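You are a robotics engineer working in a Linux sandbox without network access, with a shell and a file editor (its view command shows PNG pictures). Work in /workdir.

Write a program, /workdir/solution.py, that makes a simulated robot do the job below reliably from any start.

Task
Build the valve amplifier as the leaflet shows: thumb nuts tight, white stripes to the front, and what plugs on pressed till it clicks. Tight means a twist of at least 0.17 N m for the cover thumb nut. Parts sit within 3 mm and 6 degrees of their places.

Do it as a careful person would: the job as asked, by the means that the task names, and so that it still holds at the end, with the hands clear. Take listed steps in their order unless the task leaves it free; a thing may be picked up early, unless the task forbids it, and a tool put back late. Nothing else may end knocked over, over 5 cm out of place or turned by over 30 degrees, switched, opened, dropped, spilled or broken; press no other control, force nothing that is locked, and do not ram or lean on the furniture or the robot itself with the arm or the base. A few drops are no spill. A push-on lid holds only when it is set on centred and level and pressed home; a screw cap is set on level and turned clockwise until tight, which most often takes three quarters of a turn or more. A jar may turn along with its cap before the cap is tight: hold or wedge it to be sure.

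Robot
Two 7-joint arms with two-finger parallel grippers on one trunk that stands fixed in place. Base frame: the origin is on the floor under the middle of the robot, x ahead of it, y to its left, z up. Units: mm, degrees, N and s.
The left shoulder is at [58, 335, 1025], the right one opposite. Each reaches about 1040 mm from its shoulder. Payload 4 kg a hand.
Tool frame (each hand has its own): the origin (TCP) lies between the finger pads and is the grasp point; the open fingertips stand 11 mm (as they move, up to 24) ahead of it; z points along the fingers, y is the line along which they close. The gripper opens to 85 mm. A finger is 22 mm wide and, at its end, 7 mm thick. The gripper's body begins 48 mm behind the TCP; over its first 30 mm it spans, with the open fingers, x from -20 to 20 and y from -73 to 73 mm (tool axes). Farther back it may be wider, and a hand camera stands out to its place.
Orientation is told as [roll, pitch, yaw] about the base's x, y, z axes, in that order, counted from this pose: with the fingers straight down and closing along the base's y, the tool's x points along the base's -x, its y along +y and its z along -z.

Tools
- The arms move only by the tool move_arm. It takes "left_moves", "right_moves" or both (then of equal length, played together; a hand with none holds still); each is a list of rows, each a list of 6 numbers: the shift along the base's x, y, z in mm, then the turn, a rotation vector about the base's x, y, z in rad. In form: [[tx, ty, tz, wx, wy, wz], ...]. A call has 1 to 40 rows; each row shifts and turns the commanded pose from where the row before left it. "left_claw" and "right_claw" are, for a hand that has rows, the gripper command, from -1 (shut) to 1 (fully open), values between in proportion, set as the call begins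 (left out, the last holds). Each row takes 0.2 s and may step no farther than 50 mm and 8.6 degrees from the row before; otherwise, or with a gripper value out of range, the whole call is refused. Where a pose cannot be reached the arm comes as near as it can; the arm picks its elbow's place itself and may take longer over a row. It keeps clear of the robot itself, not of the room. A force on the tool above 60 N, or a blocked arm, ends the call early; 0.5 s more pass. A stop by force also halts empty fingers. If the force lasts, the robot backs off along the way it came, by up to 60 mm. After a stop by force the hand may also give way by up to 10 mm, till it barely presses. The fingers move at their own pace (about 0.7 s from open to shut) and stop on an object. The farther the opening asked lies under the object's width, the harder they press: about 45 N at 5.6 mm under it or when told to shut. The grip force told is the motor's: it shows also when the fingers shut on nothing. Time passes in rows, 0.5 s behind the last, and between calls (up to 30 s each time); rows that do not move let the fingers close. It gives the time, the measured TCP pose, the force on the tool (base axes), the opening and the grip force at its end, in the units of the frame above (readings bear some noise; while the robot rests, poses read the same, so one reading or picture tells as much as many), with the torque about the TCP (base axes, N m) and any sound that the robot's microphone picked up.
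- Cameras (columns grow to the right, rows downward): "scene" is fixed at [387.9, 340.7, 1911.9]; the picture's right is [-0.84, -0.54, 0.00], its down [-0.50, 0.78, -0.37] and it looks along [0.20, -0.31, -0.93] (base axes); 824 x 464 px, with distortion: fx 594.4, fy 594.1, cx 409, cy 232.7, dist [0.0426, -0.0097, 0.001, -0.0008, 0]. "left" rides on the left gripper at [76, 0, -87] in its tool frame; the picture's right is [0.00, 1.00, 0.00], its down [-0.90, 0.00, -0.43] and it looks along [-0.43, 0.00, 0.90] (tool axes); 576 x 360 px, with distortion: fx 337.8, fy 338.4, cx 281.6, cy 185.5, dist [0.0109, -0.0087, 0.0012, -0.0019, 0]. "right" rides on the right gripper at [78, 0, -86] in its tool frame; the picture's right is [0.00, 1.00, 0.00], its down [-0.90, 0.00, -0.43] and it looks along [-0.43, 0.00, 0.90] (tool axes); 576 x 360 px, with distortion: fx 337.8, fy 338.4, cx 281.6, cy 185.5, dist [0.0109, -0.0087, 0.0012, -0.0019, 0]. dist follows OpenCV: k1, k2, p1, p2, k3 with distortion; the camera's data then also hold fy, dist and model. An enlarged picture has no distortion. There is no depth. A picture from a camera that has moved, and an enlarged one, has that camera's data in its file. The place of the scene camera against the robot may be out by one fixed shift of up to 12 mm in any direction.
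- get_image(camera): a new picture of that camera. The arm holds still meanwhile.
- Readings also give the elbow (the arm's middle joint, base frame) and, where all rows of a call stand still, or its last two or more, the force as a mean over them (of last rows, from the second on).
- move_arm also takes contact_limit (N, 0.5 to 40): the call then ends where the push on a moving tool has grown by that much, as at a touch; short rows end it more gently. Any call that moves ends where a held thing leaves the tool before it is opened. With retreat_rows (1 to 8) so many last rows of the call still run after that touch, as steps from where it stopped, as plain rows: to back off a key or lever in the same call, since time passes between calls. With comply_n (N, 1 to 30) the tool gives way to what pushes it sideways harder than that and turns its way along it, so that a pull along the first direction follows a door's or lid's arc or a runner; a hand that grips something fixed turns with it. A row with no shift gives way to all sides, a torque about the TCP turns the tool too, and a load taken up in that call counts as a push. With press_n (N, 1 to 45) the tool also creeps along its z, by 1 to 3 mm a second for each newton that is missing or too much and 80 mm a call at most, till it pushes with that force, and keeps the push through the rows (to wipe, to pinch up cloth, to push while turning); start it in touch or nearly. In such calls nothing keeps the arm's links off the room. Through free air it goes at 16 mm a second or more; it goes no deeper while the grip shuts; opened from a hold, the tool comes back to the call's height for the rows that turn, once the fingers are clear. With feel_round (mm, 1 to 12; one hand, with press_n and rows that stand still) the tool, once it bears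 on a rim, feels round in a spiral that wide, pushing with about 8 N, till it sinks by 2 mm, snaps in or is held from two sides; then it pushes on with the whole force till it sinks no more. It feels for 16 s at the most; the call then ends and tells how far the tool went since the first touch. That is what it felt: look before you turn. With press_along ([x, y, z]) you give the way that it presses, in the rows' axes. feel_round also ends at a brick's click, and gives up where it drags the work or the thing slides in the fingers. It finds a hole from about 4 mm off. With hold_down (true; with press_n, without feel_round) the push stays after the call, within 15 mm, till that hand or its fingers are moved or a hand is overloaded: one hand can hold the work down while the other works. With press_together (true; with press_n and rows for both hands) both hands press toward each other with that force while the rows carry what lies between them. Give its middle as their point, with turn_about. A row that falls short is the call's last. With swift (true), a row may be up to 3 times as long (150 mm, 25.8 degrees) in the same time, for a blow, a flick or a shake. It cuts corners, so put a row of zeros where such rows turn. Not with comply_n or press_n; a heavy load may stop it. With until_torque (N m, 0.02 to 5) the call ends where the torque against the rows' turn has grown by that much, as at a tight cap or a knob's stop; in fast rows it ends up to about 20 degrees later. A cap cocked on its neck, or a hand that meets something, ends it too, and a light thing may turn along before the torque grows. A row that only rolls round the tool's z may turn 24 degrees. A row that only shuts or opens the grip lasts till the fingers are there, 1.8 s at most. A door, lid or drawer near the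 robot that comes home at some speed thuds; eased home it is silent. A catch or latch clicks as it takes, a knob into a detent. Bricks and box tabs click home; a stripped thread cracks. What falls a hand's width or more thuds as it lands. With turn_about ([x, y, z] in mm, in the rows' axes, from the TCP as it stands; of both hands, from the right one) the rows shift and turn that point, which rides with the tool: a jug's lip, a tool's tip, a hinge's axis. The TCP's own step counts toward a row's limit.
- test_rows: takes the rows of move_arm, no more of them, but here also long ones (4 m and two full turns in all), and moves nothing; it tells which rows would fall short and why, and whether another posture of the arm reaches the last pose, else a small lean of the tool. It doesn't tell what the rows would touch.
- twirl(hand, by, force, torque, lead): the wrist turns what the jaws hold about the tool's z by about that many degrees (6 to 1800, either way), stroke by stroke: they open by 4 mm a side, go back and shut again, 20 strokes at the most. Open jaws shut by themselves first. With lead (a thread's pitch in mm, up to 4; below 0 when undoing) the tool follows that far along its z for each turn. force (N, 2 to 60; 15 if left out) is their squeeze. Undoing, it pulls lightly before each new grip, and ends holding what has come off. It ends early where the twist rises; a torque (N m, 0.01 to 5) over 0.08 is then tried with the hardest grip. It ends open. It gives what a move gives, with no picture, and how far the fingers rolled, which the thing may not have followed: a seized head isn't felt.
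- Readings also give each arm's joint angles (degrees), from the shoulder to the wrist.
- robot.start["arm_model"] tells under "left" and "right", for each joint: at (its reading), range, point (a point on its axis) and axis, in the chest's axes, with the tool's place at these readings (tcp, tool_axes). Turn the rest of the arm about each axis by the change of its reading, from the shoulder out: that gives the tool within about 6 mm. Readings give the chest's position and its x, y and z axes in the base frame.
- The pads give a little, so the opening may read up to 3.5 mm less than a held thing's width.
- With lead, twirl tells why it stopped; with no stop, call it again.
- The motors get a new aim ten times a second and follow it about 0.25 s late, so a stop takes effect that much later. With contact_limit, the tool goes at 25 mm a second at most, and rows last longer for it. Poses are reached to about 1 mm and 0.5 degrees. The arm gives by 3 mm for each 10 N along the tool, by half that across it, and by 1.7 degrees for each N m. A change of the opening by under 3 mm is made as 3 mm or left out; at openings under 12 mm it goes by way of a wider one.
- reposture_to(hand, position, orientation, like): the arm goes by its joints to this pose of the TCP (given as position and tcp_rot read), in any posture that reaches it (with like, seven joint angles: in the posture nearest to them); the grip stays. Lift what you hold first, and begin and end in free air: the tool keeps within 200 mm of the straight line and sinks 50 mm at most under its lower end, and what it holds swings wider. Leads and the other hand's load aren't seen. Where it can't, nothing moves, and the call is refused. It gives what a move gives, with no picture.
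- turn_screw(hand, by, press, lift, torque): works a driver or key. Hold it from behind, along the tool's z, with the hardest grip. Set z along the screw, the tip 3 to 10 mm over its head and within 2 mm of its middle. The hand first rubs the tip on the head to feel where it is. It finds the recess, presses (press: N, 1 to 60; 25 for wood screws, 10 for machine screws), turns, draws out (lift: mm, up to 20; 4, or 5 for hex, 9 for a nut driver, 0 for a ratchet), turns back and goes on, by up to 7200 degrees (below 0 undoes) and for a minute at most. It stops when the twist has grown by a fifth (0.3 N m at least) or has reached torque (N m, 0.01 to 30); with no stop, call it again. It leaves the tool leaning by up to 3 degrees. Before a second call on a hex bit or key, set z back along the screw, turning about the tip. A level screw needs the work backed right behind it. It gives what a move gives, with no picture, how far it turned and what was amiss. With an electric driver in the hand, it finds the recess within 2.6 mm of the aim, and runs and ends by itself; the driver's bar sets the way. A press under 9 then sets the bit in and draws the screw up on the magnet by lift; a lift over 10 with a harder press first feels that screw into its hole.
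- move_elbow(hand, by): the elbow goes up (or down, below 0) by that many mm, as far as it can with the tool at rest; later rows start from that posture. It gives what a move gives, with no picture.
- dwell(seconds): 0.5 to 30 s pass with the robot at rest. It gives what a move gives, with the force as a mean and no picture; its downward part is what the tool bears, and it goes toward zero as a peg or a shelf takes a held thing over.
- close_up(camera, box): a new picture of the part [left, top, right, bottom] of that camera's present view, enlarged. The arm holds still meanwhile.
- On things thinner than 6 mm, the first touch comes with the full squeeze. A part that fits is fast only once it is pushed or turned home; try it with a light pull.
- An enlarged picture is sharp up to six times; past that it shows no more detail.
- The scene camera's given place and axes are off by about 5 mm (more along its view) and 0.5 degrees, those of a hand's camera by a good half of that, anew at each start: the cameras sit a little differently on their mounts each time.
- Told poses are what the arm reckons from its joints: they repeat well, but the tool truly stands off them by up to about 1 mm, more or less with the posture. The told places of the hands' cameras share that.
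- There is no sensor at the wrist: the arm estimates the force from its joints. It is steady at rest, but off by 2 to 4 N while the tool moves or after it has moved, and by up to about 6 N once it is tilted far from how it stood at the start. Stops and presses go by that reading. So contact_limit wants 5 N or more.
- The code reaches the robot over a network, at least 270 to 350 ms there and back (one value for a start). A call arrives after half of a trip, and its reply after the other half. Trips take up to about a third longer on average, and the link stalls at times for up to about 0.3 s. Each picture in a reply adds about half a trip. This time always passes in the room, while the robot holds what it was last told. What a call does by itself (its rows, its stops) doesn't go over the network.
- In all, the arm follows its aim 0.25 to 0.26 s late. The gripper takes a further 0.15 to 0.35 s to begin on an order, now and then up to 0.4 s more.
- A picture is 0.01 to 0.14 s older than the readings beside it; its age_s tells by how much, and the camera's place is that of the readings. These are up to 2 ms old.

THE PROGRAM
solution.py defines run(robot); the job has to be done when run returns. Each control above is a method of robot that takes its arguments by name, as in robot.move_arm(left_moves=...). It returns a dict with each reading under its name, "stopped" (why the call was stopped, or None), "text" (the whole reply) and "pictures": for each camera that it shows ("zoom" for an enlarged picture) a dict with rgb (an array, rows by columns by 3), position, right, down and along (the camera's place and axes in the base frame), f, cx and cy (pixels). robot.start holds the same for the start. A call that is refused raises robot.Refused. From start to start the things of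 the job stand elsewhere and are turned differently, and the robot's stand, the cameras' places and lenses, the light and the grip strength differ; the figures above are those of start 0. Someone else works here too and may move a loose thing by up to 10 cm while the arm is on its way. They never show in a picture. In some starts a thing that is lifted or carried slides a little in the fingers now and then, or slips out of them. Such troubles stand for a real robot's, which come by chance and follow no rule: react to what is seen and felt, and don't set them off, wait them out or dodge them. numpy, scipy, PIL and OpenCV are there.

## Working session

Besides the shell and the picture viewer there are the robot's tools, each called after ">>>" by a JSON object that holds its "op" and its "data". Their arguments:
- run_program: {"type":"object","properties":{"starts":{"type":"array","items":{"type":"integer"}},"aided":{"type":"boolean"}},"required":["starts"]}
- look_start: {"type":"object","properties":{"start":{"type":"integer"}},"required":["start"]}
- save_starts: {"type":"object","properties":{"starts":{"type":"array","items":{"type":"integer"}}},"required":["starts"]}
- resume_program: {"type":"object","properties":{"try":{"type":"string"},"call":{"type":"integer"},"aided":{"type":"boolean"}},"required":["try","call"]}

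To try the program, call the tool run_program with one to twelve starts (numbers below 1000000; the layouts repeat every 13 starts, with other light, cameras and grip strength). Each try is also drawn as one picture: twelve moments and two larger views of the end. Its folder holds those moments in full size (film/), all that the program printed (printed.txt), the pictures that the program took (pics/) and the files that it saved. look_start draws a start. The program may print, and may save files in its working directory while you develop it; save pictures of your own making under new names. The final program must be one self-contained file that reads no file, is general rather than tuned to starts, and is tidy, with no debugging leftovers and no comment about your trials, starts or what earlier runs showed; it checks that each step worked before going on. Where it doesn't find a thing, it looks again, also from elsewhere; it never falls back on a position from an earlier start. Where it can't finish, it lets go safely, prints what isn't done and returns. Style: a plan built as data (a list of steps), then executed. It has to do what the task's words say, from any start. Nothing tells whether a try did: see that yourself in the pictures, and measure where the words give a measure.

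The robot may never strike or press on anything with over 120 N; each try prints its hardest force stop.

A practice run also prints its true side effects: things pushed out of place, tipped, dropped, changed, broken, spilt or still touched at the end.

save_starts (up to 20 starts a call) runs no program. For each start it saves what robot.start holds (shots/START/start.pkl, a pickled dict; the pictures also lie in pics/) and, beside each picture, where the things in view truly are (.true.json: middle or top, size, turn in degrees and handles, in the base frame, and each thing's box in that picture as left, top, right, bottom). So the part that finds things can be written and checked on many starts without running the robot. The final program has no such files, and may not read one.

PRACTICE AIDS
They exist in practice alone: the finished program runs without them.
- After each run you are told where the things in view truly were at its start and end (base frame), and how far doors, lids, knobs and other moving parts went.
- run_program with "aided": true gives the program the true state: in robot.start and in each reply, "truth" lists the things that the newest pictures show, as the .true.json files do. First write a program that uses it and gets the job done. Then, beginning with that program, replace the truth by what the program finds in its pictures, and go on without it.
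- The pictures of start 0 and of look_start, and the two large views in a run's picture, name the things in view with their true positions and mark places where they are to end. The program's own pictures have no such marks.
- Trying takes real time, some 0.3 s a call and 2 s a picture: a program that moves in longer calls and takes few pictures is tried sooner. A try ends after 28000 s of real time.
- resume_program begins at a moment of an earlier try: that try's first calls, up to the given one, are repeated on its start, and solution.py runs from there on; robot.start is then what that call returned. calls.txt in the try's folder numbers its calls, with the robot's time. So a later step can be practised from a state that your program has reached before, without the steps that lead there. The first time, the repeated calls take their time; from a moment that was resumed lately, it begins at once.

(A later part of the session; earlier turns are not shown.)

```bash
cd /workdir && cat src/90_dev.py && cat src/60_work.py
```

```text
# DEV ONLY
import os, pickle, time, traceback
np.set_printoptions(precision=1, suppress=True, linewidth=400)
DEV = dict(job=None, calls=0, views=0, t=0.0, cpu=time.process_time(), file=None, only=None, t0=time.time(), limit=7000)
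def log(*a):
    line = f"[{DEV['calls']} v{DEV['views']} {DEV['t']:.0f}s] " + ' '.join(str(x).replace('\n', '') for x in a)
    if DEV['job'] is None: return os.environ.get('V') and print(line)
    if DEV['file'] is None: DEV['file'] = open('log.txt', 'w')
    DEV['file'].write(line + '\n'); DEV['file'].flush()
def note(link, name, arguments, reply):
    DEV['calls'] += 1; DEV['t'] = reply.get('time', DEV['t'])
    if time.time() - DEV['t0'] > DEV['limit']: log('OUT OF TIME'); raise SystemExit
    if 'truth' in reply: DEV['truth'] = reply['truth']
    heard = [l for l in reply['text'].splitlines() if l.startswith('heard')]
    if reply.get('stopped') or heard or name == 'reposture_to' or 'press_n' in arguments:
        n = 'left' if 'left_moves' in arguments or arguments.get('hand') == 'left' else 'right'
        extra = [l for l in reply['text'].splitlines() if not l.startswith(('left', 'right', 'time', 'chest', 'truth', 'heard', 'stop'))]
        log('  call', name, {k: v for k, v in arguments.items() if 'moves' not in k and k not in ('like', 'position', 'orientation')}, str(reply.get('stopped'))[:110], heard, reply.get(n + '_force'), reply.get(n + '_width'), str(extra)[:200])
def moved(h, poses, reply, options):
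    extra = [l for l in reply['text'].splitlines() if not l.startswith(('left_', 'right_', 'time', 'chest', 'truth', 'heard', 'stop', 'left joints', 'right joints'))]
    log('    mv', h.name[0], len(poses) - 1, {k[-5:]: round(v, 2) if isinstance(v, float) else v for k, v in options.items()}, 'at', h.pose[:3, 3], 'err', h.pose[:3, 3] - poses[-1][:3, 3], round(angle_between(h.pose, poses[-1]), 1),
        'F', h.reading('force'), 'Mz', h.reading('wrist_torque')[2], 'w', h.width, 'q', h.joints.round().astype(int), str(extra)[:200] if extra else '')
def freeze(job):
    S = job.scene
    tup = lambda t: (t.kind.name, t.pose, t.mounted, t.read)
    return dict(widths=[h.width for h in job.hands], hands=[(h.told_mount, h.mount, h.balance, h.aim, h.parked) for h in job.hands], chassis=S and S.chassis.pose, things=S and [tup(t) for t in S.things],
                load=job.load and (tup(job.load.thing), job.load.grasp, job.load.width))
def keep(hand, view):
    DEV['views'] += 1
    job = DEV['job']
    if job is None: return
    os.makedirs('v', exist_ok=True)
    pickle.dump(dict(call=DEV['calls'], hand=hand.name, jpg=cv2.imencode('.webp', np.clip(view.rgb, 0, 255).astype('u1'), [cv2.IMWRITE_WEBP_QUALITY, 96])[1], told=view.told, pose=view.pose, f=view.f, centre=view.centre,
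                     tool=view.hands[0].pose, width=view.width, truth=DEV.get('truth'), **freeze(job)), open(f"v/{DEV['views']}.pkl", 'wb'))
def checkpoint(job, plan):
    log('== done; next:', plan[0].name if plan else None, 'cpu', round(time.process_time() - DEV['cpu']), 'real', round(time.time() - DEV['t0']))
    S = job.scene
    if not os.path.exists('scene.pkl'):
        pickle.dump(({k: v for k, v in S.__dict__.items() if isinstance(v, np.ndarray)}, S.mat.shape.boxes, S.mat.pose, S.table.shape.boxes, S.table.pose), open('scene.pkl', 'wb'))
    pickle.dump(dict(left=len(plan), **freeze(job)), open(f"cp{DEV['calls']}.pkl", 'wb'))
def thaw(folder, state):
    S = Scene.__new__(Scene); arrays, mb, mp, tb, tp = pickle.load(open(folder + '/scene.pkl', 'rb')); S.__dict__.update(arrays)
    S.mat, S.table, S.chassis = Body(Shape(boxes=mb), mp), Body(Shape(boxes=tb), tp), Body(CHASSIS, state['chassis'])
    S.__dict__.setdefault('vacant', (S.off_mat < 190) & ~S.foreign & (S.leeway > 30))
    S.things = [Thing(KINDS[n].shape.plain, T, KINDS[n], m, read) for n, T, m, read in state['things']]
    return S
def begin(job, plan):
    DEV['job'] = job
    import builtins
    plain = builtins.print
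    globals()['print'] = lambda *a: (log('PRINT', *a), plain(*a) if not str(a[0]).startswith('done') else None)
    cfg = CFG
    if cfg.get('resume') and job.link.robot.start['time'] > 1:
        folder, call = cfg['resume']; state = pickle.load(open(f'{folder}/cp{call}.pkl', 'rb'))
        job.scene = thaw(folder, state); job.planner = Planner(job.scene, job.hands); DEV['calls'] += call
        for h, x in zip(job.hands, state['hands']): h.told_mount, h.mount, h.balance, h.aim, h.parked = x
        plan = plan[len(plan) - state['left']:]
    if cfg.get('only'): plan = [s for s in plan if s.name.startswith('find') or any(k in s.name for k in cfg['only'])]
    DEV['limit'] = cfg.get('limit', 7000)
    for s in plan: s.tries = min(s.tries, cfg.get('tries', 99))
    if cfg.get('steps'): plan = plan[:cfg['steps']]
    return plan


# ---------------------------------------------------------------------------
# The workplace: getting about in it, and keeping track of what is in it
# ---------------------------------------------------------------------------

# From where a hand surveys its half of the table: the point that it looks at (x, and y to its own side),
# the camera's distance, and the tool's yaw and tilt.
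SURVEY_STANCES = [(665, 230, 500, 0, 17), (688, 230, 580, 180, -21)]
FURTHER_STANCES = [(680, 20, 450, 180, -30), (690, 500, 480, 180, -21), (830, 260, 480, 180, -35), (540, 300, 450, 180, -5)]
# From where a thing is studied: the bearing and the slant of the camera as seen from it.
SIDE_LOOKS = [(bearing, 35) for bearing in (180, 100, 260, 0, 50, 310, 140, 220, 75, 285, 25, 335)]
TOP_LOOKS = [(180, 20), (290, 20), (70, 20)]
UNKNOWN_TABLE = Terrain(np.full(MAP_SIZE, TABLE_HEIGHT + 150, np.float32))


@dataclass(eq=False)
class Load:
    """A thing in a hand."""
    hand: Hand
    thing: Thing
    grasp: np.ndarray
    width: int
    troubles: int = 0

    @property
    def points(self):
        return np.vstack([gripper_points(self.width), apply(inverse(self.grasp), self.thing.kind.shape.hull(6))])

    @property
    def gripped(self):
        return abs(self.hand.width - self.width) < 5.5

    def confirm(self):
        if not self.gripped:
            raise Trouble(f"the {self.thing.kind.name} has slipped")


class Workplace:
    """The two hands and what they know of the table."""

    def __init__(self, robot):
        self.link = Link(robot)
        self.hands = [Hand(self.link, name) for name in ("left", "right")]
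        self.scene = self.planner = self.load = None
        self.troubled = False

    def terrain(self, *but):
        """What stands on the table. A load is kept well over it, since it may slide down in the fingers."""
        slide = min(0.45 * self.load.thing.shape.high[2], 30) if self.load else 0
        return self.scene.terrain(*but, clearance=8 + slide) if self.scene else UNKNOWN_TABLE

    def go(self, hand, T, width=None, then=None):
        """Takes a hand through free air. An empty one opens to the width on its way, and gets ready for a further pose."""
        hand.parked = False
        hand.mishaps.append(T)  # unless it gets there
        if self.load and self.load.hand is hand:
            hand.travel(T, self.terrain(), self.load.points)
        else:
            openings = sorted(int(np.clip(opening, 0, 85)) for opening in (hand.width, width or hand.width))
            hand.travel(T, self.terrain(), closing_points(*openings), width, then)
        hand.mishaps.pop()

    def park(self, hand):
        """Takes a hand out of the other's way, to where its camera watches that work from the side."""
        if not hand.parked:
            self.go(hand, tool_pose((390, 420 * hand.side, 1170), -50 * hand.side, 45))
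            hand.parked = True

    def use(self, hand):
        for other in self.hands:
            if other is not hand:
                self.park(other)

    def hover(self, hand, tool, width, then=None):
        """Takes an empty hand, opened to the width, to just over a pose."""
        self.use(hand)
        self.go(hand, raised(tool, max(30, self.terrain().headroom([tool], gripper_points(width))[0])), width, then)

    def views_from(self, hand, stance):
        x, y, span, yaw, tilt = stance
        target = np.array([x, y * hand.side, TABLE_HEIGHT + MAT_THICKNESS])
        self.go(hand, hand.facing(tool_pose((0, 0, 0), yaw, tilt), target, span), HALF_OPEN)
        return hand.panorama()

    def look_from(self, target, towards, span):
        """Takes the hand that gets there most easily to where it sees a point from one side, if need be from
        higher up and nearer. Gives that hand."""
        terrain, options = self.terrain(), []
        for lift, share in ((0, 1), (0.3, 0.85), (0.65, 0.75), (1, 0.7)):
            for hand in self.hands:
                poses = hand.vantages(target, share * span, unit(towards + lift * Z))
                poses = poses[(terrain.headroom(poses, gripper_points(60)) == 0) & (poses[:, 2, 2] < -0.4)]
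                eases = hand.arm.postures(poses)[1].max((0, 2)) if len(poses) else ()
                options += [(angle_between(hand.aim, T) / 60 + 3 * hand.parked + 20 / ease, hand, T)
                            for T, ease in zip(poses, eases) if ease > 10]
            if options:
                options.sort(key=lambda option: option[0])
                _, hand, T = min(options[:5], key=lambda option: option[0] + option[1].strain(option[2]))
                self.use(hand)
                self.go(hand, T, 60)
                return hand
        return None

    def seek_chassis(self, groups):
        """The chassis, as each hand's group of views shows it. They grow by further views till they do."""
        further = list(itertools.product(FURTHER_STANCES, zip(self.hands, groups)))
        while not (chassis := find_chassis([Evidence(view) for views in groups for view in views], TABLE_HEIGHT)):
            if not further:
                raise Trouble("the chassis was not found")
            stance, (hand, views) = further.pop(0)
            self.use(hand)
            views += self.views_from(hand, stance)
        return chassis

    def survey(self):
        """Calibrates the cameras, and finds the chassis, the mat and all that lies around."""
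        groups = [[view for stance in SURVEY_STANCES for view in self.views_from(hand, stance)] for hand in self.hands]
        for hand, views in zip(self.hands, groups):
            hand.calibrate(views)
        chassis = self.seek_chassis(groups)
        views = groups[0] + groups[1]
        for _ in range(2):
            for hand, group, error in zip(self.hands, groups, camera_turns(groups, chassis)):
                hand.mount = hand.mount @ twist(np.r_[0, 0, 0, error], inverse(hand.mount)[:3, 3])
                for view in group:
                    hand.locate(view)
            chassis.pose = fit_chassis(views, chassis.pose)
        evidence = [Evidence(view) for view in views]
        self.scene = Scene(evidence, chassis)
        self.scene.search(evidence)
        self.planner = Planner(self.scene, self.hands)
        log('survey', chassis.pose[:3, 3], heading(chassis.pose[:3, 0]), [(k.name, self.scene.lacking(k)) for k in KINDS.values() if self.scene.lacking(k)])  #DEV
        return True

    def confirm_chassis(self, view, *extra):
        """Refits the chassis in a view. If it isn't there, finds it anew, which ends what the hand was doing."""
        if not follow_chassis(view, self.scene, extra):
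            busy_first = sorted(self.hands, key=lambda hand: hand.parked)
            views = {hand: self.views_from(hand, SURVEY_STANCES[1]) for hand in busy_first}
            self.scene.move_chassis(self.seek_chassis([views[hand] for hand in self.hands]).pose)
            raise Trouble("the chassis was not where it had been")

    def witness(self, place):
        """A view of the load over its place as the idle hand sees it, if it does, set right by what takes it there."""
        busy, thing = self.load.hand, self.load.thing
        idle = next(hand for hand in self.hands if hand is not busy)
        if not (place.holder and idle.parked and idle.sees(thing.middle, 1000)):
            return []
        view = idle.picture(np.vstack([around(thing.middle, thing.shape.radius), around(place.pose[:3, 3], 45)]))
        view.hands.append(Body(gripper(round(busy.width + 2)), busy.aim))
        holder, others = self.scene.built() if place.holder is self.scene.chassis else (place.holder, self.scene.bodies(place.holder))
        T = slide_to_edges([view], holder, lattice((6, 6, 0), 1.5, view.pose[:3, :3]), [*others, thing])
        fit = fit_edges([view], Body(holder.shape, T), belief((3, 3, 0.1), 0.01, view.pose[:3, :3]), [*others, thing], (2, 1, 0.7))
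        log('witness', round(fit.support, 2), fit.count, fit.pose[:3, 3] - holder.pose[:3, 3])  #DEV
        view.pose = holder.pose @ inverse(fit.pose) @ view.pose
        return [view] if fit.support > 0.4 and fit.count > 12 else []

    def loose(self, kind):
        return [thing for thing in self.scene.things if thing.kind is kind and not thing.mounted]

    def hunt(self, kind, near=None):
        """Looks from one side after another till all things of a kind are known again."""
        views = []
        for towards in [direction(180, 8), direction(90, 28), direction(270, 28)] if near is not None else ():
            if hand := self.look_from(near, towards, 330):
                views.append(hand.picture(around(near, 130)))
                review(self.scene, views)
                if not self.scene.lacking(kind):
                    return
        hands = sorted(self.hands, key=lambda hand: hand.parked)
        for stance, hand in itertools.product(SURVEY_STANCES[::-1] + FURTHER_STANCES, hands):
            self.use(hand)
            views = views[-6:] + self.views_from(hand, stance)
            review(self.scene, views)
            if not self.scene.lacking(kind):
                return

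    def study(self, thing):
        """Looks at a thing from one side after another till it is seen, with its stripe, or proves to be elsewhere."""
        blank, along = 0, heading(thing.pose[:3, 2])
        looks = SIDE_LOOKS if thing.kind.plug else TOP_LOOKS
        for bearing, slant in [(along, 40), (along + 180, 40), *TOP_LOOKS] if thing.lying else looks:
            if hand := self.look_from(thing.middle, direction(bearing, slant), 300):
                view = hand.picture(around(thing.middle, 60))
                if not shows_well(view, thing, self.scene.bodies(thing), 0.4):
                    continue
                if thing not in review(self.scene, [view], thing):
                    return self.miss(thing)
                wanted = thing.kind.striped and (thing.upright or thing.lying and not thing.kind.plug)
                if not wanted or read_stripe(view, thing, self.scene.bodies(thing)):
                    return self.read_others(hand) if thing.kind.plug else None
                blank += 1
        if blank < 2 or thing.kind.plug or not thing.upright:
            raise Trouble(f"a {thing.kind.name} could not be seen well enough")
        thing.pose = thing.overturned  # a knob with no stripe on top stands on its head

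    def read_others(self, hand):
        """Reads the stripes of the other standing plugs that the hand's camera sees from where it is."""
        for thing in self.scene.things:
            if thing.kind.plug and thing.upright and not thing.read and hand.sees(thing.pose[:3, 3], 400):
                view = hand.picture(around(thing.middle, 55))
                fit = self.scene.fit(thing, [view], 3)
                log('other', thing.kind.name, thing.middle, fit.pose[:3, 3] - thing.pose[:3, 3], round(fit.support, 2), fit.count)  #DEV
                if fit.support > 0.6 and fit.count > 50:
                    thing.pose = fit.pose
                    read_stripe(view, thing, self.scene.bodies(thing))

    def miss(self, thing):
        """Gives up a thing that is not where it was, and looks for it around there."""
        if thing in self.scene.things:
            self.scene.things.remove(thing)
        if self.scene.lacking(thing.kind):
            self.hunt(thing.kind, thing.middle)
```

```bash
cd /workdir && cat src/55_hand.py && cat src/30_parts.py
```

```text
# ---------------------------------------------------------------------------
# One hand: its readings, its moves and its camera
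# ---------------------------------------------------------------------------

LOADED_CHANGE_COST = 25.0  # of a change of posture with something in the hand


class Trouble(Exception):
    """A step did not go as it should; it may be tried again."""


class Link:
    """The robot, with its newest readings, and whether something was heard to click home and not come off since."""

    def __init__(self, robot):
        self.robot, self.readings, self.clicked = robot, dict(robot.start), False

    def call(self, name, **arguments):
        try:
            reply = getattr(self.robot, name)(**arguments)
        except self.robot.Refused as refusal:
            raise Trouble(f"{name} was refused: {refusal}") from refusal
        self.readings.update(reply)
        heard = " ".join(line for line in reply["text"].splitlines() if line.startswith("heard"))
        for sound in re.findall("snap|click|pop", heard):
            self.clicked = sound != "pop"
        note(self, name, arguments, reply)  #DEV
        return reply


class Hand:
    SIGHT = unit([0, -0.19, 1])  # in the camera's frame: the middle of what it sees above the fingers

    def __init__(self, link, name):
        self.link, self.name = link, name
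        start = link.robot.start
        self.side = 1 if name == "left" else -1
        self.arm = Kinematics(start["arm_model"][name], pose(np.transpose(start["chest axes"]), start["chest position"]))
        self.lens = View(link.call("get_image", camera=name)["pictures"][name])
        self.told_mount = self.mount = inverse(self.pose) @ self.lens.told  # the camera in the tool frame
        self.balance = np.ones(3, np.float32)
        self.aim, self.parked = self.pose, False
        self.mishaps = []  # the poses at which it has run into trouble in this step

    def reading(self, what):
        return np.array(self.link.readings[f"{self.name}_{what}"], float)

    @property
    def pose(self):
        R = Rotation.from_euler("xyz", self.reading("tcp_rot"), degrees=True).as_matrix()
        return pose(R @ FINGERS_DOWN, self.reading("position"))

    @property
    def width(self):
        return float(self.reading("width"))

    @property
    def joints(self):
        return self.reading("joint angles")

    def follow(self, path, width=None, **options):
        """Moves through these poses, one a row; the fingers set out for the width as it begins."""
        if width is not None:
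            options[f"{self.name}_claw"] = float(np.clip(width / 42.5 - 1, -1, 1))
        for first in range(0, len(path), 40):
            poses = [self.aim, *path[first:first + 40]]
            rows = [np.r_[B[:3, 3] - A[:3, 3], rotvec(B[:3, :3] @ A[:3, :3].T)].tolist()
                    for A, B in zip(poses, poses[1:])]
            reply = self.link.call("move_arm", **{f"{self.name}_moves": rows}, **options)
            moved(self, poses, reply, options)  #DEV
            self.aim = self.pose if reply["stopped"] or {"press_n", "comply_n"} & set(options) else poses[-1]
            if reply["stopped"]:
                break
        return reply

    def move(self, *goals, step=45.0, **options):
        """Moves in straight lines through the goals."""
        path = [T for A, B in zip((self.aim, *goals), goals) for T in blend(A, B, step=step)]
        return self.follow(path, **options)

    def creep(self, *goals):
        """Moves gently, and tells whether it got through. The force reading wavers, so a touch must come twice."""
        touched = all(self.move(*way, step=10, contact_limit=9)["stopped"] for way in (goals, goals[-1:]))
        return not self.off(goals[-1], 3.5 if touched else 6)

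    def grip(self, width):
        return self.follow([self.aim], width=width)

    def push(self, force, **options):
        """Presses down with this force, which stays on."""
        return self.follow([self.aim] * 3, press_n=force, press_along=[0, 0, -1], **options)

    def ease_off(self):
        """Takes off most of the push that the hand has on something below it."""
        if self.reading("force")[2] > 11:
            self.push(6)

    def rise(self, height):
        """Goes straight up, and tells whether it got there. A push that was still on leaves it short at first."""
        goal = raised(self.aim, height)
        for _ in range(2):
            stopped = self.move(goal, step=20)["stopped"]
            if stopped or not self.off(goal, 4):
                return not stopped
            self.aim = self.pose
        return False

    def off(self, goal, slack):
        return distance(self.pose, goal) > slack or angle_between(self.pose, goal) > 0.6 * slack

    def route(self, goal, terrain, load):
        """The rows to the goal, rolling whichever way the wrist can, with their ease and the last posture."""
        routes = []
        for long_way in (False, True):
            path = terrain.arch(self.aim, goal, load, long_way)
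            joints, ease = self.arm.follow(self.joints, path)
            routes.append((path, ease, joints))
            if ease > 5:
                break
        return max(routes, key=lambda route: route[1])

    def dread(self, poses):
        """A cost for each of these poses that is like one at which something has gone wrong."""
        return sum(6 * ((np.linalg.norm(poses[:, :2, 3] - T[:2, 3], axis=1) < 30)
                        & (np.einsum("kij,ij->k", poses[:, :3, :3], T[:3, :3]) > 2.75)) for T in self.mishaps)

    def passage(self, joints, start, goal):
        """A cost for the way to a goal in one posture, for long rolls and joint stops; and the joints over the goal."""
        over = raised(goal, 70)
        for long_way in (False, True):
            reached, ease = self.arm.follow(joints, [*blend(start, over, long_way, 70, 15), goal, over])
            if ease > 5:
                return 1.5 * long_way + max(15 - ease, 0) / 3, reached
        return np.inf, None

    def fresh_postures(self, goal, then=None):
        """Some postures at a goal, the best first, each with a cost for taking it and for going on to a second goal."""
        options = []
        for postures, eases in zip(*(found[:, 0] for found in self.arm.postures([goal]))):
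            for joints, ease in ((postures[k], eases[k]) for k in eases.argsort()[[-1, -4]] if eases[k] > 1):
                onward = 0 if then is None else min(self.passage(joints, goal, then)[0], LOADED_CHANGE_COST)
                options.append((3 + 2 * (joints[5] * self.joints[5] < 0) + max(25 - ease, 0) / 4 + onward, joints))
        return sorted(options, key=lambda option: option[0])

    def strain(self, goal, then=None):
        """A cost for the way to a goal and on to a second, with the changes of posture that it takes."""
        cost, joints = self.passage(self.joints, self.aim, goal)
        if then is not None and cost < np.inf:
            cost += min(self.passage(joints, raised(goal, 70), then)[0], LOADED_CHANGE_COST)
        fresh = self.fresh_postures(raised(goal, 70), then) if cost > 8 else []
        return min(cost, fresh[0][0] if fresh else 2 * LOADED_CHANGE_COST)

    def stranded(self, joints, goal, then):
        """Whether the arm could not go on from a goal in this posture, but could in another."""
        return (then is not None and self.passage(joints, goal, then)[0] == np.inf
                and any(cost < LOADED_CHANGE_COST for cost, _ in self.fresh_postures(goal, then)))

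    def travel(self, goal, terrain, load, width=None, then=None):
        """Goes through free air, by way of a change of posture if the goal asks for one, or a goal after it."""
        for slack, further in ((3.5, then), (7, None)):
            path, ease, joints = self.route(goal, terrain, load)
            if ease < 1 or self.stranded(joints, goal, then):
                self.change_posture(goal, terrain, load, then)
                path = terrain.arch(self.aim, goal, load)
            stopped = self.follow(path, width)["stopped"]
            if stopped:
                raise Trouble(f"the {self.name} hand did not get through: {stopped}")
            if not self.off(goal, slack) and not self.stranded(self.joints, goal, further):
                return
            self.aim = self.pose
        raise Trouble(f"the {self.name} hand fell short")

    def change_posture(self, goal, terrain, load, then):
        """Draws back, and takes the best posture for the goal that the arm finds a way to."""
        if not self.fresh_postures(goal):
            raise Trouble(f"a pose is out of the {self.name} hand's reach")
        before, after = (pose(T[:3, :3], np.array([x, 380 * self.side, z]) + 230 * T[:3, 2])
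                         for T, x, z in ((self.aim, 380, 1300), (goal, 470, 1330)))
        if self.aim[0, 3] > 520 or self.aim[2, 3] < 1000:
            self.follow(terrain.arch(self.aim, before, load))
        rotation = Rotation.from_matrix(after[:3, :3] @ FINGERS_DOWN).as_euler("xyz", degrees=True)
        likes = [np.clip(self.arm.follow(joints, terrain.arch(goal, after, load))[0], *self.arm.limits.T).tolist()
                 for _, joints in self.fresh_postures(goal, then)]
        for like in [{"like": like} for like in 2 * likes] + [{}]:
            with contextlib.suppress(Trouble):
                self.link.call("reposture_to", hand=self.name, position=after[:3, 3].tolist(),
                               orientation=rotation.tolist(), **like)
                self.aim = self.pose
                return
        raise Trouble(f"the {self.name} arm found no way to another posture")

    def facing(self, T, target, span):
        """The tool's pose, turned like T, from which the camera sees the target at this distance."""
        return shift(target - apply(T @ self.mount, span * self.SIGHT)) @ T

    def vantages(self, target, span, towards):
        """The poses from which the camera sees the target from this direction."""
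        down = pose(FINGERS_DOWN)
        T = twist(np.r_[0, 0, 0, swing((down @ self.mount)[:3, :3] @ self.SIGHT, -towards)], np.zeros(3)) @ down
        return np.array([self.facing(turn(towards, roll) @ T, target, span) for roll in range(0, 360, 30)])

    def sees(self, point, span):
        """Whether a point is in the camera's view, above the fingers and within this distance."""
        x, y, z = apply(inverse(self.pose @ self.mount), point)
        return 0 < z < span and abs(x) < 0.7 * z and -0.45 * z < y < 0.35 * z

    def close_up(self, box):
        view = View(self.link.call("close_up", camera=self.name, box=box)["pictures"]["zoom"])
        view.rgb, view.tool, view.width = view.rgb * self.balance, self.pose, self.width
        self.locate(view)
        keep(self, view)  #DEV
        return view

    def locate(self, view):
        """Places a view and the hand in it. The camera's told pose is steadier than the tool's."""
        tool = view.told @ inverse(self.told_mount)
        view.pose = tool @ self.mount
        view.hands = [Body(gripper(round(np.clip(view.width + 2, 0, 85))), tool)]

    def picture(self, points):
        """An enlarged picture that holds these points. Later moves start from where it shows the hand to be."""
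        self.lens.pose = self.pose @ self.mount
        pixels, size = self.lens.project(points), self.lens.size
        half = size / 2 * np.clip((np.ptp(pixels, axis=0) / size).max(), 1 / 6, 1)
        middle = np.clip((pixels.min(0) + pixels.max(0)) / 2, half, size - half)
        view = self.close_up(np.round(np.r_[middle - half, middle + half]).astype(int).tolist())
        self.aim = view.hands[0].pose
        return view

    def panorama(self):
        """Two pictures that hold all that the camera sees above the fingers."""
        width, height = self.lens.size.tolist()
        return [self.close_up([int(left * width), 0, int((left + 0.69) * width), int(0.69 * height)]) for left in (0, 0.31)]

    def calibrate(self, views):
        """Finds the camera's true place against the fingers, which must be half open, and its colour balance."""
        mounts = np.array([self.told_mount] + [inverse(view.tool) @ view.told for view in views])
        self.told_mount = pose(Rotation.from_matrix(mounts[:, :3, :3]).mean().as_matrix(), mounts[:, :3, 3].mean(0))
        self.balance = colour_balance(views)
        pads = pad_edges(self.width)
        view = self.picture(apply(self.pose, [(11, y, z) for y in (-44, 44) for z in (-22, 32)]))
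        view.pose, view.hands = self.told_mount, []
        T = slide_to_edges([view], Body(pads, np.eye(4)), lattice((8, 8, 11), 1.5, self.told_mount[:3, :3]))
        fit = fit_edges([view], Body(pads, T), belief(4, 0.001), reaches=(1.5, 1, 0.5, 0.5), spacing=1)
        log('fingers', self.name, round(fit.support, 2), fit.pose[:3, 3], self.balance)  #DEV
        self.mount = inverse(fit.pose) @ self.told_mount if fit.support > 0.5 else self.told_mount
        for view in views:
            view.rgb = view.rgb * self.balance
            self.locate(view)


# ---------------------------------------------------------------------------
# The kit. Each part has its origin in the face that it sits on, z up and its stripe toward -y.
# The chassis has its origin in the middle of its plate, and its front toward -y.
# ---------------------------------------------------------------------------

TABLE_HEIGHT = 750.0  # about; the chassis tells it more closely
PLATE_HEIGHT = 50.0
MAT_THICKNESS = 11.0
MAT_DEPTH = 330.0
SOCKET_HEIGHT = 12.0
STUD_TOP = 61.0

FILTER_SOCKETS = [(-52, 62), (52, 62)]
RECTIFIER_SOCKETS = [(0, -12)]
POWER_SOCKETS = [(-122, -12), (-61, -12), (61, -12), (122, -12)]
DRIVER_SOCKETS = [(-122, -74), (122, -74)]
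SOCKETS = FILTER_SOCKETS + RECTIFIER_SOCKETS + POWER_SOCKETS + DRIVER_SOCKETS
STUDS = [(-118, 62), (118, 62)]
FUSE_HOLDER = (0, 62)
SHAFTS = [(-58, -72), (0, -72), (58, -72)]

CHASSIS = Shape(
    lathes=[(c, (16.5, 0, "china side", 16.5, 12, "china", 10.3, 12, "groove", 0, 12)) for c in SOCKETS]
    + [(FUSE_HOLDER, (8.6, 0, "black", 8.6, 22.5, "iron", 4.7, 22.5, "hole", 0, 22.5))]
    + [(c, (3, 43.5, "steel", 3, 60, "steel", 2, STUD_TOP, "steel", 0, STUD_TOP)) for c in STUDS]
    + [(c, (5.7, 0, "steel", 5.7, 2, "steel", 2.9, 2, "steel", 2.9, 15.5, "steel", 2, 16.5, "steel", 0, 16.5))
       for c in SHAFTS],
    boxes=[((-149.7, -104.7, -PLATE_HEIGHT), (149.7, 104.7, 0), "wall", "plate"),
           ((149.7, -106, -PLATE_HEIGHT), (162, 106, 0.3), "cheek", "cheek"),
           ((-162, -106, -PLATE_HEIGHT), (-149.7, 106, 0.3), "cheek", "cheek")]
    + [((x - 22.5, y - 22.5, 0), (x + 22.5, y + 22.5, 43.5), "iron", "iron") for x, y in STUDS],
    marks=[((x - 1, y - 15.7, 12), (x + 1, y - 11.7, 12.05), "mark") for x, y in SOCKETS])


def octal_base(paint):
    return 0, -12, paint, 4, -12, paint, 4, -9.5, "pins", 9.5, -9.5, "pins", 9.5, 0, paint, 15.3, 0, paint, 15.3, 20


def valve(paint, radius, height):
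    dome = [value for angle in np.radians([0, 20, 40, 60, 78])
            for value in (radius * np.cos(angle), height - 13 + 13 * np.sin(angle), "mirror")]
    profile = (*octal_base(paint), "glass", min(radius, 14), 20, "glass", radius, 30, "glass", *dome, 0, height)
    return Shape([((0, 0), profile)], marks=[((-2, -15.4, 1), (2, -15.3, 19.5), "stripe")])


RECTIFIER, POWER_VALVE, DRIVER = valve("black", 18.1, 91.3), valve("brown", 14.4, 77.3), valve("red", 13.4, 57.3)
CAPACITOR = Shape([((0, 0), (*octal_base("black"), "blue", 15, 20.2, "blue", 15, 58.3,
                             "blue", 13.1, 60.4, "blue", 11.4, 60.4, "lid", 0, 60.4))],
                  marks=[((-2, -15.4, 1), (2, -15.3, 57), "stripe")])
COVER = Shape([((0, 0), (4.5, 49.05, "hole", 0, 49.05))], [((-28.1, -28.1, 0), (28.1, 28.1, 49), "green", "green top")])
NUT = Shape([((0, 0), (0, 0, "hole", 3, 0, "brass", 7, 0, "brass side", 7, 5, "brass", 12.4, 5, "brass side",
                       12.4, 14, "brass", 3, 14, "hole", 0, 14))])
FUSE = Shape([((0, 0), (0, -20, "steel", 3.2, -20, "steel", 3.2, 0, "orange", 9, 0, "orange", 9, 13,
                        "orange", 8, 14, "orange", 0, 14))])
KNOB = Shape([((0, 0), (0, 0, "hole", 4, 0, "black", 13, 0, "black", 13, 17.8, "gloss", 12, 18.8, "gloss", 0, 18.8))],
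             marks=[((-1.1, -13.1, 1.2), (1.1, -13, 17.8), "stripe"), ((-1.1, -12, 18.8), (1.1, -1.5, 18.85), "stripe")])
RING = Shape([((0, 0), (18, 0, "wood", 18, 15, "wood top", 11, 15, "bore", 11, 0, "mat", 0, 0))])
FUSE_STAND = Shape([((0, 0), (11.8, 0, "wood", 11.8, 21, "wood top", 4.5, 21, "hole", 0, 21))])


@dataclass(eq=False)
class Kind:
    """A kind of thing: its shape, how it comes to rest, and how it goes onto the chassis."""
    name: str
    shape: Shape
    count: int
    radius: float = 0.0  # of the drum on which it lies on its side
    seats: tuple = ()  # its poses on the chassis
    entry: float = 0.0  # how high over its seat it stands if it misses
    gate: float = 0.0  # once it is lower than this, it has gone in
    home: float = 0.0  # how high over its seat it then comes to rest, till it is made fast
    period: int = 15  # the least turn after which it looks the same, as far as the planner cares
    stand: Shape = None  # what it needs in order to stand upright
    clicks: bool = True

    @property
    def plug(self):
        return self.stand is RING

    @property
    def striped(self):
        return bool(self.shape.marks)

    @property
    def least_gain(self):
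        return 1.5 * self.shape.radius ** 2

    def standing(self, yaw=0.0):
        return turn(Z, yaw) @ shift(0, 0, self.stand.high[2] if self.stand else 0)

    def lying(self, yaw):
        return shift(0, 0, self.radius) @ turn(Z, yaw) @ turn(Y, 90) @ shift(-self.shape.middle[2] * Z)

    def rests(self):
        """Its poses on level ground, with its middle over the origin."""
        if self.shape is COVER:
            return [self.standing(yaw) for yaw in range(0, 90, 15)]
        on_its_head = [shift(self.shape.high[2] * Z) @ turn(Y, 180)] * (self.shape in (FUSE, NUT))
        return [self.standing(), *on_its_head, *(self.lying(yaw) for yaw in range(0, 360, 15) if self.radius)]


def seats(places, height):
    return tuple(shift(x, y, height) for x, y in places)


def plug_kind(name, shape, radius, sockets):
    return Kind(name, shape, len(sockets), radius, seats(sockets, SOCKET_HEIGHT), 12, 6.5, 2.5, period=360, stand=RING)


KINDS = {kind.name: kind for kind in (
    Kind("cover", COVER, 2, 28.1, seats(STUDS, 0), entry=44, gate=3, period=90, clicks=False),
    Kind("thumb nut", NUT, 2, 12.2, seats(STUDS, 49), entry=12, gate=9, home=6, clicks=False),
    Kind("fuse carrier", FUSE, 1, 9, seats([FUSE_HOLDER], 22.5), entry=20, gate=16, home=2.5, stand=FUSE_STAND),
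    plug_kind("capacitor", CAPACITOR, 15.1, FILTER_SOCKETS),
    plug_kind("rectifier", RECTIFIER, 17.5, RECTIFIER_SOCKETS),
    plug_kind("power valve", POWER_VALVE, 15, POWER_SOCKETS),
    plug_kind("driver valve", DRIVER, 15, DRIVER_SOCKETS),
    Kind("knob", KNOB, 3, 13, seats(SHAFTS, 3), entry=13.5, gate=9, home=1.7, period=360),
    Kind("ring", RING, 9), Kind("fuse stand", FUSE_STAND, 1))}


def fingertip(width):
    """How far the fingertips stand ahead of the TCP at this opening."""
    return np.sqrt(57.15 ** 2 - (width / 2 - 5.7) ** 2) - 32.6


def pad_edges(width):
    """The light edges of the finger pads, as the hand's camera sees them, against the dark of the fingers."""
    half, tip = width / 2, fingertip(width)
    return Shape(boxes=[((10, -200, -200), (10.7, 200, 200), "rubber", "rubber")],
                 marks=[((10.7, y, tip - 38), (10.75, y + 5.1, tip - 4.1), "pad") for y in (half + 1.7, -half - 6.8)])


@functools.lru_cache(maxsize=None)
def gripper(width):
    """The hand and its wrist in the tool frame, at an opening in whole mm."""
    half, tip, shut = width / 2, fingertip(width), 1 - width / 85
    knuckle = np.array([half + 7, tip - 45])
    corner = np.array([half + 25, tip - 51])
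    links = [((12.7, -77.6), knuckle, 19.5, 5), (knuckle, corner, 13.5, 2),
             (corner, (62 - 4 * shut, 26 * shut - 90), 13.5, 4), ((62 - 4 * shut, 26 * shut - 90), (40, -85), 8, 2)]
    side = [((-11, half, tip - 38), (11, half + 7, tip)), ((-7.5, half + 7, tip - 45), (7.5, half + 13, tip - 6))]
    for start, end, depth, count in links:
        side += [((-depth, y - 6, z - 6), (depth, y + 6, z + 6)) for y, z in np.linspace(start, end, count + 1)]
    boxes = side + [((low[0], -high[1], low[2]), (high[0], -low[1], high[2])) for low, high in side]
    boxes += [((-15, -20, -62), (15, 20, -49)), ((-15, -33, -74), (15, 33, -62)), ((-20, -43, -100), (20, 43, -74)),
              ((-53, -17, -121), (-28, 17, -83)), ((67, -13, -116), (99, 13, -83)), ((38, -6, -126), (70, 6, -103)),
              ((30, -49, -170), (79, 49, -136))]
    barrel = (0, -370, "finger", 62, -370, "finger", 62, -255, "finger", 38, -255, "finger", 38, -98, "finger", 0, -98)
    return Shape([((0, 0), barrel)], [(low, high, "finger", "finger") for low, high in boxes])


@functools.lru_cache(maxsize=None)
def gripper_points(width):
    """Points on the hand, closest together at its fingertips."""
    zones = ((5, -20, 50), (11, -125, -20), (24, -400, -125))
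    hulls = [(gripper(width).hull(spacing), low, high) for spacing, low, high in zones]
    return np.vstack([points[(low < points[:, 2]) & (points[:, 2] <= high)] for points, low, high in hulls])
```

>>> {"op": "run_program", "data": {"starts": [195,196,197,198,199,200,201], "aided": true}}

```text
start 195: the program ran to its end; ended at 1108 s after 587 calls; force stops 0; side effects: none; picture: runs/033_start195/film.png
truly, at the start (base frame, mm): amplifier chassis middle [634.0, -67.0, 816.0], turned -92.0 degrees; transformer cover middle [790.0, -295.0, 785.0], turned -78.0 degrees; transformer cover middle [750.0, -380.0, 785.0], turned -120.0 degrees; rectifier valve middle [735.0, 285.0, 815.0], turned -65.0 degrees; power valve middle [575.0, 215.0, 808.0], turned -120.0 degrees; power valve middle [655.0, 285.0, 808.0], turned -80.0 degrees; power valve middle [655.0, 145.0, 808.0], turned -50.0 degrees; power valve middle [735.0, 215.0, 808.0], turned -105.0 degrees; driver valve middle [575.0, 145.0, 798.0], turned -125.0 degrees; driver valve middle [655.0, 215.0, 798.0], turned -70.0 degrees; filter capacitor middle [735.0, 145.0, 799.0], turned -60.0 degrees; filter capacitor middle [575.0, 285.0, 799.0], turned -115.0 degrees; cover thumb nut middle [690.0, -285.0, 768.0], turned -90.0 degrees; cover thumb nut middle [656.0, -351.0, 768.0], turned 156.0 degrees; fuse carrier middle [815.0, -387.0, 770.0], turned 106.0 degrees; pointer knob middle [612.0, -262.0, 770.0], turned 79.0 degrees
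truly, at the end (base frame, mm): amplifier chassis middle [634.0, -67.0, 816.0], turned -92.0 degrees; transformer cover middle [701.0, 49.0, 835.0], turned -92.0 degrees; transformer cover middle [693.0, -186.0, 835.0], turned -91.0 degrees; rectifier valve middle [622.0, -67.0, 863.0], turned -92.0 degrees; power valve middle [626.0, 55.0, 856.0], turned -92.0 degrees; power valve middle [620.0, -128.0, 856.0], turned -93.0 degrees; power valve middle [618.0, -189.0, 856.0], turned -92.0 degrees; power valve middle [624.0, -6.0, 856.0], turned -91.0 degrees; driver valve middle [564.0, 57.0, 846.0], turned -92.0 degrees; driver valve middle [556.0, -187.0, 846.0], turned -91.0 degrees; filter capacitor middle [698.0, -17.0, 847.0], turned -91.0 degrees; filter capacitor middle [694.0, -121.0, 847.0], turned -91.0 degrees; cover thumb nut middle [700.0, 49.0, 867.0], turned -149.0 degrees; cover thumb nut middle [692.0, -187.0, 867.0], turned 130.0 degrees; fuse carrier middle [696.0, -69.0, 831.0], turned 141.0 degrees; pointer knob middle [564.0, -7.0, 824.0], turned -92.0 degrees

start 196: the program ran to its end; ended at 1425 s after 711 calls; force stops 0; side effects: none; picture: runs/033_start196/film.png
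truly, at the start (base frame, mm): amplifier chassis middle [700.0, -20.0, 816.0], turned -90.0 degrees; transformer cover middle [745.0, -277.0, 785.0], turned -58.0 degrees; transformer cover middle [784.0, -387.0, 785.0], turned -73.0 degrees; rectifier valve middle [735.0, 335.0, 815.0], turned -65.0 degrees; power valve middle [575.0, 265.0, 808.0], turned -120.0 degrees; power valve middle [655.0, 335.0, 808.0], turned -80.0 degrees; power valve middle [655.0, 195.0, 808.0], turned -50.0 degrees; power valve middle [735.0, 265.0, 808.0], turned -105.0 degrees; driver valve middle [575.0, 195.0, 798.0], turned -125.0 degrees; driver valve middle [655.0, 265.0, 798.0], turned -70.0 degrees; filter capacitor middle [735.0, 195.0, 799.0], turned -60.0 degrees; filter capacitor middle [575.0, 335.0, 799.0], turned -115.0 degrees; cover thumb nut middle [690.0, -235.0, 768.0], turned -90.0 degrees; cover thumb nut middle [690.0, -303.0, 768.0], turned -90.0 degrees; fuse carrier middle [813.0, -491.0, 759.0], turned 154.0 degrees; pointer knob middle [539.0, -320.0, 770.0], turned -92.0 degrees
truly, at the end (base frame, mm): amplifier chassis middle [700.0, -20.0, 816.0], turned -90.0 degrees; transformer cover middle [763.0, 98.0, 835.0], turned -90.0 degrees; transformer cover middle [763.0, -138.0, 835.0], turned -90.0 degrees; rectifier valve middle [688.0, -20.0, 863.0], turned -90.0 degrees; power valve middle [688.0, -81.0, 856.0], turned -90.0 degrees; power valve middle [688.0, -142.0, 856.0], turned -90.0 degrees; power valve middle [688.0, 102.0, 856.0], turned -91.0 degrees; power valve middle [688.0, 41.0, 856.0], turned -90.0 degrees; driver valve middle [626.0, 102.0, 846.0], turned -90.0 degrees; driver valve middle [626.0, -142.0, 846.0], turned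 -91.0 degrees; filter capacitor middle [762.0, 32.0, 847.0], turned -90.0 degrees; filter capacitor middle [762.0, -72.0, 847.0], turned -89.0 degrees; cover thumb nut middle [762.0, 98.0, 867.0], turned -126.0 degrees; cover thumb nut middle [762.0, -138.0, 867.0], turned -111.0 degrees; fuse carrier middle [762.0, -20.0, 831.0], turned 179.0 degrees; pointer knob middle [628.0, -20.0, 824.0], turned -89.0 degrees

start 197: the program ran to its end; ended at 1544 s after 742 calls; force stops 0; side effects: none; picture: runs/033_start197/film.png
truly, at the start (base frame, mm): amplifier chassis middle [700.0, -20.0, 816.0], turned -90.0 degrees; transformer cover middle [610.0, -269.0, 785.0], turned 116.0 degrees; transformer cover middle [790.0, -340.0, 785.0], turned -98.0 degrees; rectifier valve middle [735.0, 335.0, 815.0], turned -65.0 degrees; power valve middle [575.0, 265.0, 808.0], turned -120.0 degrees; power valve middle [655.0, 335.0, 808.0], turned -80.0 degrees; power valve middle [655.0, 195.0, 808.0], turned -50.0 degrees; power valve middle [735.0, 265.0, 808.0], turned -105.0 degrees; driver valve middle [575.0, 195.0, 798.0], turned -125.0 degrees; driver valve middle [655.0, 265.0, 798.0], turned -70.0 degrees; filter capacitor middle [712.0, 218.0, 776.0], turned -68.0 degrees; filter capacitor middle [575.0, 335.0, 799.0], turned -115.0 degrees; cover thumb nut middle [679.0, -234.0, 768.0], turned 125.0 degrees; cover thumb nut middle [686.0, -314.0, 768.0], turned 43.0 degrees; fuse carrier middle [630.0, -393.0, 770.0], turned 43.0 degrees; pointer knob middle [543.0, -116.0, 770.0], turned 124.0 degrees
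truly, at the end (base frame, mm): amplifier chassis middle [700.0, -20.0, 816.0], turned -90.0 degrees; transformer cover middle [762.0, 98.0, 835.0], turned -180.0 degrees; transformer cover middle [762.0, -138.0, 835.0], turned -90.0 degrees; rectifier valve middle [688.0, -20.0, 863.0], turned -90.0 degrees; power valve middle [688.0, 41.0, 856.0], turned -90.0 degrees; power valve middle [688.0, -81.0, 856.0], turned -91.0 degrees; power valve middle [688.0, -142.0, 856.0], turned -90.0 degrees; power valve middle [688.0, 102.0, 856.0], turned -90.0 degrees; driver valve middle [626.0, 102.0, 846.0], turned -90.0 degrees; driver valve middle [626.0, -142.0, 846.0], turned -88.0 degrees; filter capacitor middle [762.0, -72.0, 847.0], turned -87.0 degrees; filter capacitor middle [762.0, 32.0, 847.0], turned -90.0 degrees; cover thumb nut middle [762.0, 98.0, 867.0], turned 39.0 degrees; cover thumb nut middle [762.0, -138.0, 867.0], turned 21.0 degrees; fuse carrier middle [762.0, -20.0, 831.0], turned -150.0 degrees; pointer knob middle [628.0, 38.0, 824.0], turned -87.0 degrees

start 198: the program ran to its end; ended at 1355 s after 695 calls; force stops 0; side effects: none; picture: runs/033_start198/film.png
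truly, at the start (base frame, mm): amplifier chassis middle [700.0, 30.0, 816.0], turned -90.0 degrees; transformer cover middle [686.0, -393.0, 780.0], turned -7.0 degrees; transformer cover middle [771.0, -215.0, 785.0], turned -134.0 degrees; rectifier valve middle [735.0, 385.0, 815.0], turned -65.0 degrees; power valve middle [575.0, 315.0, 808.0], turned -120.0 degrees; power valve middle [655.0, 385.0, 808.0], turned -80.0 degrees; power valve middle [655.0, 245.0, 808.0], turned -50.0 degrees; power valve middle [735.0, 315.0, 808.0], turned -105.0 degrees; driver valve middle [575.0, 245.0, 798.0], turned -125.0 degrees; driver valve middle [655.0, 315.0, 798.0], turned -70.0 degrees; filter capacitor middle [735.0, 245.0, 799.0], turned -60.0 degrees; filter capacitor middle [554.0, 175.0, 776.0], turned -118.0 degrees; cover thumb nut middle [658.0, -190.0, 768.0], turned -139.0 degrees; cover thumb nut middle [690.0, -253.0, 768.0], turned -90.0 degrees; fuse carrier middle [825.0, -292.0, 770.0], turned -19.0 degrees; pointer knob middle [595.0, -184.0, 770.0], turned 179.0 degrees
truly, at the end (base frame, mm): amplifier chassis middle [699.0, 30.0, 816.0], turned -90.0 degrees; transformer cover middle [760.0, -88.0, 835.0], turned 90.0 degrees; transformer cover middle [761.0, 149.0, 835.0], turned 180.0 degrees; rectifier valve middle [687.0, 30.0, 863.0], turned -90.0 degrees; power valve middle [687.0, -31.0, 856.0], turned -91.0 degrees; power valve middle [687.0, -92.0, 856.0], turned -89.0 degrees; power valve middle [688.0, 152.0, 856.0], turned -89.0 degrees; power valve middle [688.0, 91.0, 856.0], turned -90.0 degrees; driver valve middle [626.0, 152.0, 846.0], turned -89.0 degrees; driver valve middle [625.0, -92.0, 846.0], turned -91.0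 degrees; filter capacitor middle [762.0, 82.0, 847.0], turned -89.0 degrees; filter capacitor middle [761.0, -22.0, 847.0], turned -89.0 degrees; cover thumb nut middle [762.0, 148.0, 867.0], turned -167.0 degrees; cover thumb nut middle [761.0, -88.0, 867.0], turned -125.0 degrees; fuse carrier middle [761.0, 30.0, 831.0], turned 147.0 degrees; pointer knob middle [627.0, 30.0, 824.0], turned -91.0 degrees

start 199: the program ran to its end; ended at 1332 s after 670 calls; force stops 0; side effects: none; picture: runs/033_start199/film.png
truly, at the start (base frame, mm): amplifier chassis middle [700.0, -20.0, 816.0], turned -90.0 degrees; transformer cover middle [802.0, -250.0, 785.0], turned -70.0 degrees; transformer cover middle [810.0, -445.0, 780.0], turned 10.0 degrees; rectifier valve middle [735.0, 335.0, 815.0], turned -65.0 degrees; power valve middle [575.0, 265.0, 808.0], turned -120.0 degrees; power valve middle [655.0, 335.0, 808.0], turned -80.0 degrees; power valve middle [655.0, 195.0, 808.0], turned -50.0 degrees; power valve middle [735.0, 265.0, 808.0], turned -105.0 degrees; driver valve middle [575.0, 195.0, 798.0], turned -125.0 degrees; driver valve middle [655.0, 265.0, 798.0], turned -70.0 degrees; filter capacitor middle [735.0, 195.0, 799.0], turned -60.0 degrees; filter capacitor middle [575.0, 335.0, 799.0], turned -115.0 degrees; cover thumb nut middle [690.0, -235.0, 768.0], turned -90.0 degrees; cover thumb nut middle [690.0, -303.0, 768.0], turned -90.0 degrees; fuse carrier middle [784.0, -332.0, 770.0], turned -14.0 degrees; pointer knob middle [725.0, -210.0, 770.0], turned 8.0 degrees
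truly, at the end (base frame, mm): amplifier chassis middle [700.0, -20.0, 816.0], turned -90.0 degrees; transformer cover middle [762.0, 99.0, 835.0], turned -90.0 degrees; transformer cover middle [763.0, -137.0, 835.0], turned 0.0 degrees; rectifier valve middle [688.0, -20.0, 863.0], turned -90.0 degrees; power valve middle [688.0, -81.0, 856.0], turned -90.0 degrees; power valve middle [688.0, -142.0, 856.0], turned -91.0 degrees; power valve middle [688.0, 102.0, 856.0], turned -90.0 degrees; power valve middle [688.0, 41.0, 856.0], turned -90.0 degrees; driver valve middle [626.0, 102.0, 846.0], turned -90.0 degrees; driver valve middle [626.0, -142.0, 846.0], turned -91.0 degrees; filter capacitor middle [762.0, 32.0, 847.0], turned -89.0 degrees; filter capacitor middle [762.0, -72.0, 847.0], turned -90.0 degrees; cover thumb nut middle [762.0, 98.0, 867.0], turned -136.0 degrees; cover thumb nut middle [762.0, -138.0, 867.0], turned -125.0 degrees; fuse carrier middle [762.0, -20.0, 831.0], turned 150.0 degrees; pointer knob middle [628.0, 38.0, 824.0], turned -90.0 degrees

start 200: the program ran to its end; ended at 1425 s after 741 calls; force stops 0; side effects: none; picture: runs/033_start200/film.png
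truly, at the start (base frame, mm): amplifier chassis middle [700.0, -20.0, 816.0], turned -90.0 degrees; transformer cover middle [790.0, -245.0, 785.0], turned -78.0 degrees; transformer cover middle [755.0, -411.0, 785.0], turned -103.0 degrees; rectifier valve middle [735.0, 335.0, 815.0], turned -65.0 degrees; power valve middle [575.0, 265.0, 808.0], turned -120.0 degrees; power valve middle [655.0, 335.0, 808.0], turned -80.0 degrees; power valve middle [655.0, 195.0, 808.0], turned -50.0 degrees; power valve middle [735.0, 265.0, 808.0], turned -105.0 degrees; driver valve middle [575.0, 195.0, 798.0], turned -125.0 degrees; driver valve middle [655.0, 265.0, 798.0], turned -70.0 degrees; filter capacitor middle [735.0, 195.0, 799.0], turned -60.0 degrees; filter capacitor middle [587.0, 304.0, 776.0], turned -62.0 degrees; cover thumb nut middle [690.0, -235.0, 768.0], turned -90.0 degrees; cover thumb nut middle [689.0, -305.0, 768.0], turned -116.0 degrees; fuse carrier middle [631.0, -404.0, 770.0], turned 78.0 degrees; pointer knob middle [540.0, -235.0, 770.0], turned -95.0 degrees
truly, at the end (base frame, mm): amplifier chassis middle [700.0, -20.0, 816.0], turned -90.0 degrees; transformer cover middle [763.0, 98.0, 835.0], turned -90.0 degrees; transformer cover middle [762.0, -138.0, 835.0], turned -90.0 degrees; rectifier valve middle [688.0, -20.0, 863.0], turned -90.0 degrees; power valve middle [688.0, -81.0, 856.0], turned -90.0 degrees; power valve middle [688.0, -142.0, 856.0], turned -91.0 degrees; power valve middle [688.0, 102.0, 856.0], turned -90.0 degrees; power valve middle [688.0, 41.0, 856.0], turned -90.0 degrees; driver valve middle [626.0, 102.0, 846.0], turned -90.0 degrees; driver valve middle [626.0, -142.0, 846.0], turned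 -91.0 degrees; filter capacitor middle [762.0, 32.0, 847.0], turned -90.0 degrees; filter capacitor middle [762.0, -72.0, 847.0], turned -88.0 degrees; cover thumb nut middle [762.0, 98.0, 867.0], turned -116.0 degrees; cover thumb nut middle [762.0, -138.0, 867.0], turned -143.0 degrees; fuse carrier middle [762.0, -20.0, 832.0], turned 135.0 degrees; pointer knob middle [628.0, 38.0, 824.0], turned -90.0 degrees
  the capacitor sits badly between the fingers

start 201: the program ran to its end; ended at 1697 s after 834 calls; force stops 0; side effects: none; picture: runs/033_start201/film.png
truly, at the start (base frame, mm): amplifier chassis middle [700.0, -20.0, 816.0], turned -90.0 degrees; transformer cover middle [790.0, -245.0, 785.0], turned -78.0 degrees; transformer cover middle [810.0, -431.0, 783.0], turned 141.0 degrees; rectifier valve middle [735.0, 335.0, 815.0], turned -65.0 degrees; power valve middle [575.0, 265.0, 808.0], turned -120.0 degrees; power valve middle [655.0, 335.0, 808.0], turned -80.0 degrees; power valve middle [655.0, 195.0, 808.0], turned -50.0 degrees; power valve middle [759.0, 289.0, 776.0], turned 99.0 degrees; driver valve middle [575.0, 195.0, 798.0], turned -125.0 degrees; driver valve middle [655.0, 265.0, 798.0], turned -70.0 degrees; filter capacitor middle [711.0, 168.0, 776.0], turned -129.0 degrees; filter capacitor middle [621.0, 334.0, 776.0], turned -16.0 degrees; cover thumb nut middle [690.0, -235.0, 768.0], turned -90.0 degrees; cover thumb nut middle [690.0, -303.0, 768.0], turned -90.0 degrees; fuse carrier middle [576.0, -301.0, 770.0], turned -26.0 degrees; pointer knob middle [538.0, -64.0, 770.0], turned -87.0 degrees
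truly, at the end (base frame, mm): amplifier chassis middle [700.0, -20.0, 816.0], turned -90.0 degrees; transformer cover middle [762.0, 99.0, 835.0], turned -90.0 degrees; transformer cover middle [763.0, -138.0, 835.0], turned -180.0 degrees; rectifier valve middle [688.0, -20.0, 863.0], turned -91.0 degrees; power valve middle [688.0, -81.0, 856.0], turned -90.0 degrees; power valve middle [688.0, 102.0, 856.0], turned -90.0 degrees; power valve middle [688.0, 41.0, 856.0], turned -90.0 degrees; power valve middle [688.0, -142.0, 856.0], turned -90.0 degrees; driver valve middle [626.0, 102.0, 846.0], turned -89.0 degrees; driver valve middle [626.0, -142.0, 846.0], turned -90.0 degrees; filter capacitor middle [762.0, 32.0, 847.0], turned -90.0 degrees; filter capacitor middle [762.0, -72.0, 847.0], turned -90.0 degrees; cover thumb nut middle [762.0, 98.0, 867.0], turned -142.0 degrees; cover thumb nut middle [762.0, -138.0, 867.0], turned -155.0 degrees; fuse carrier middle [762.0, -20.0, 831.0], turned -121.0 degrees; pointer knob middle [628.0, 38.0, 824.0], turned -90.0 degrees
```

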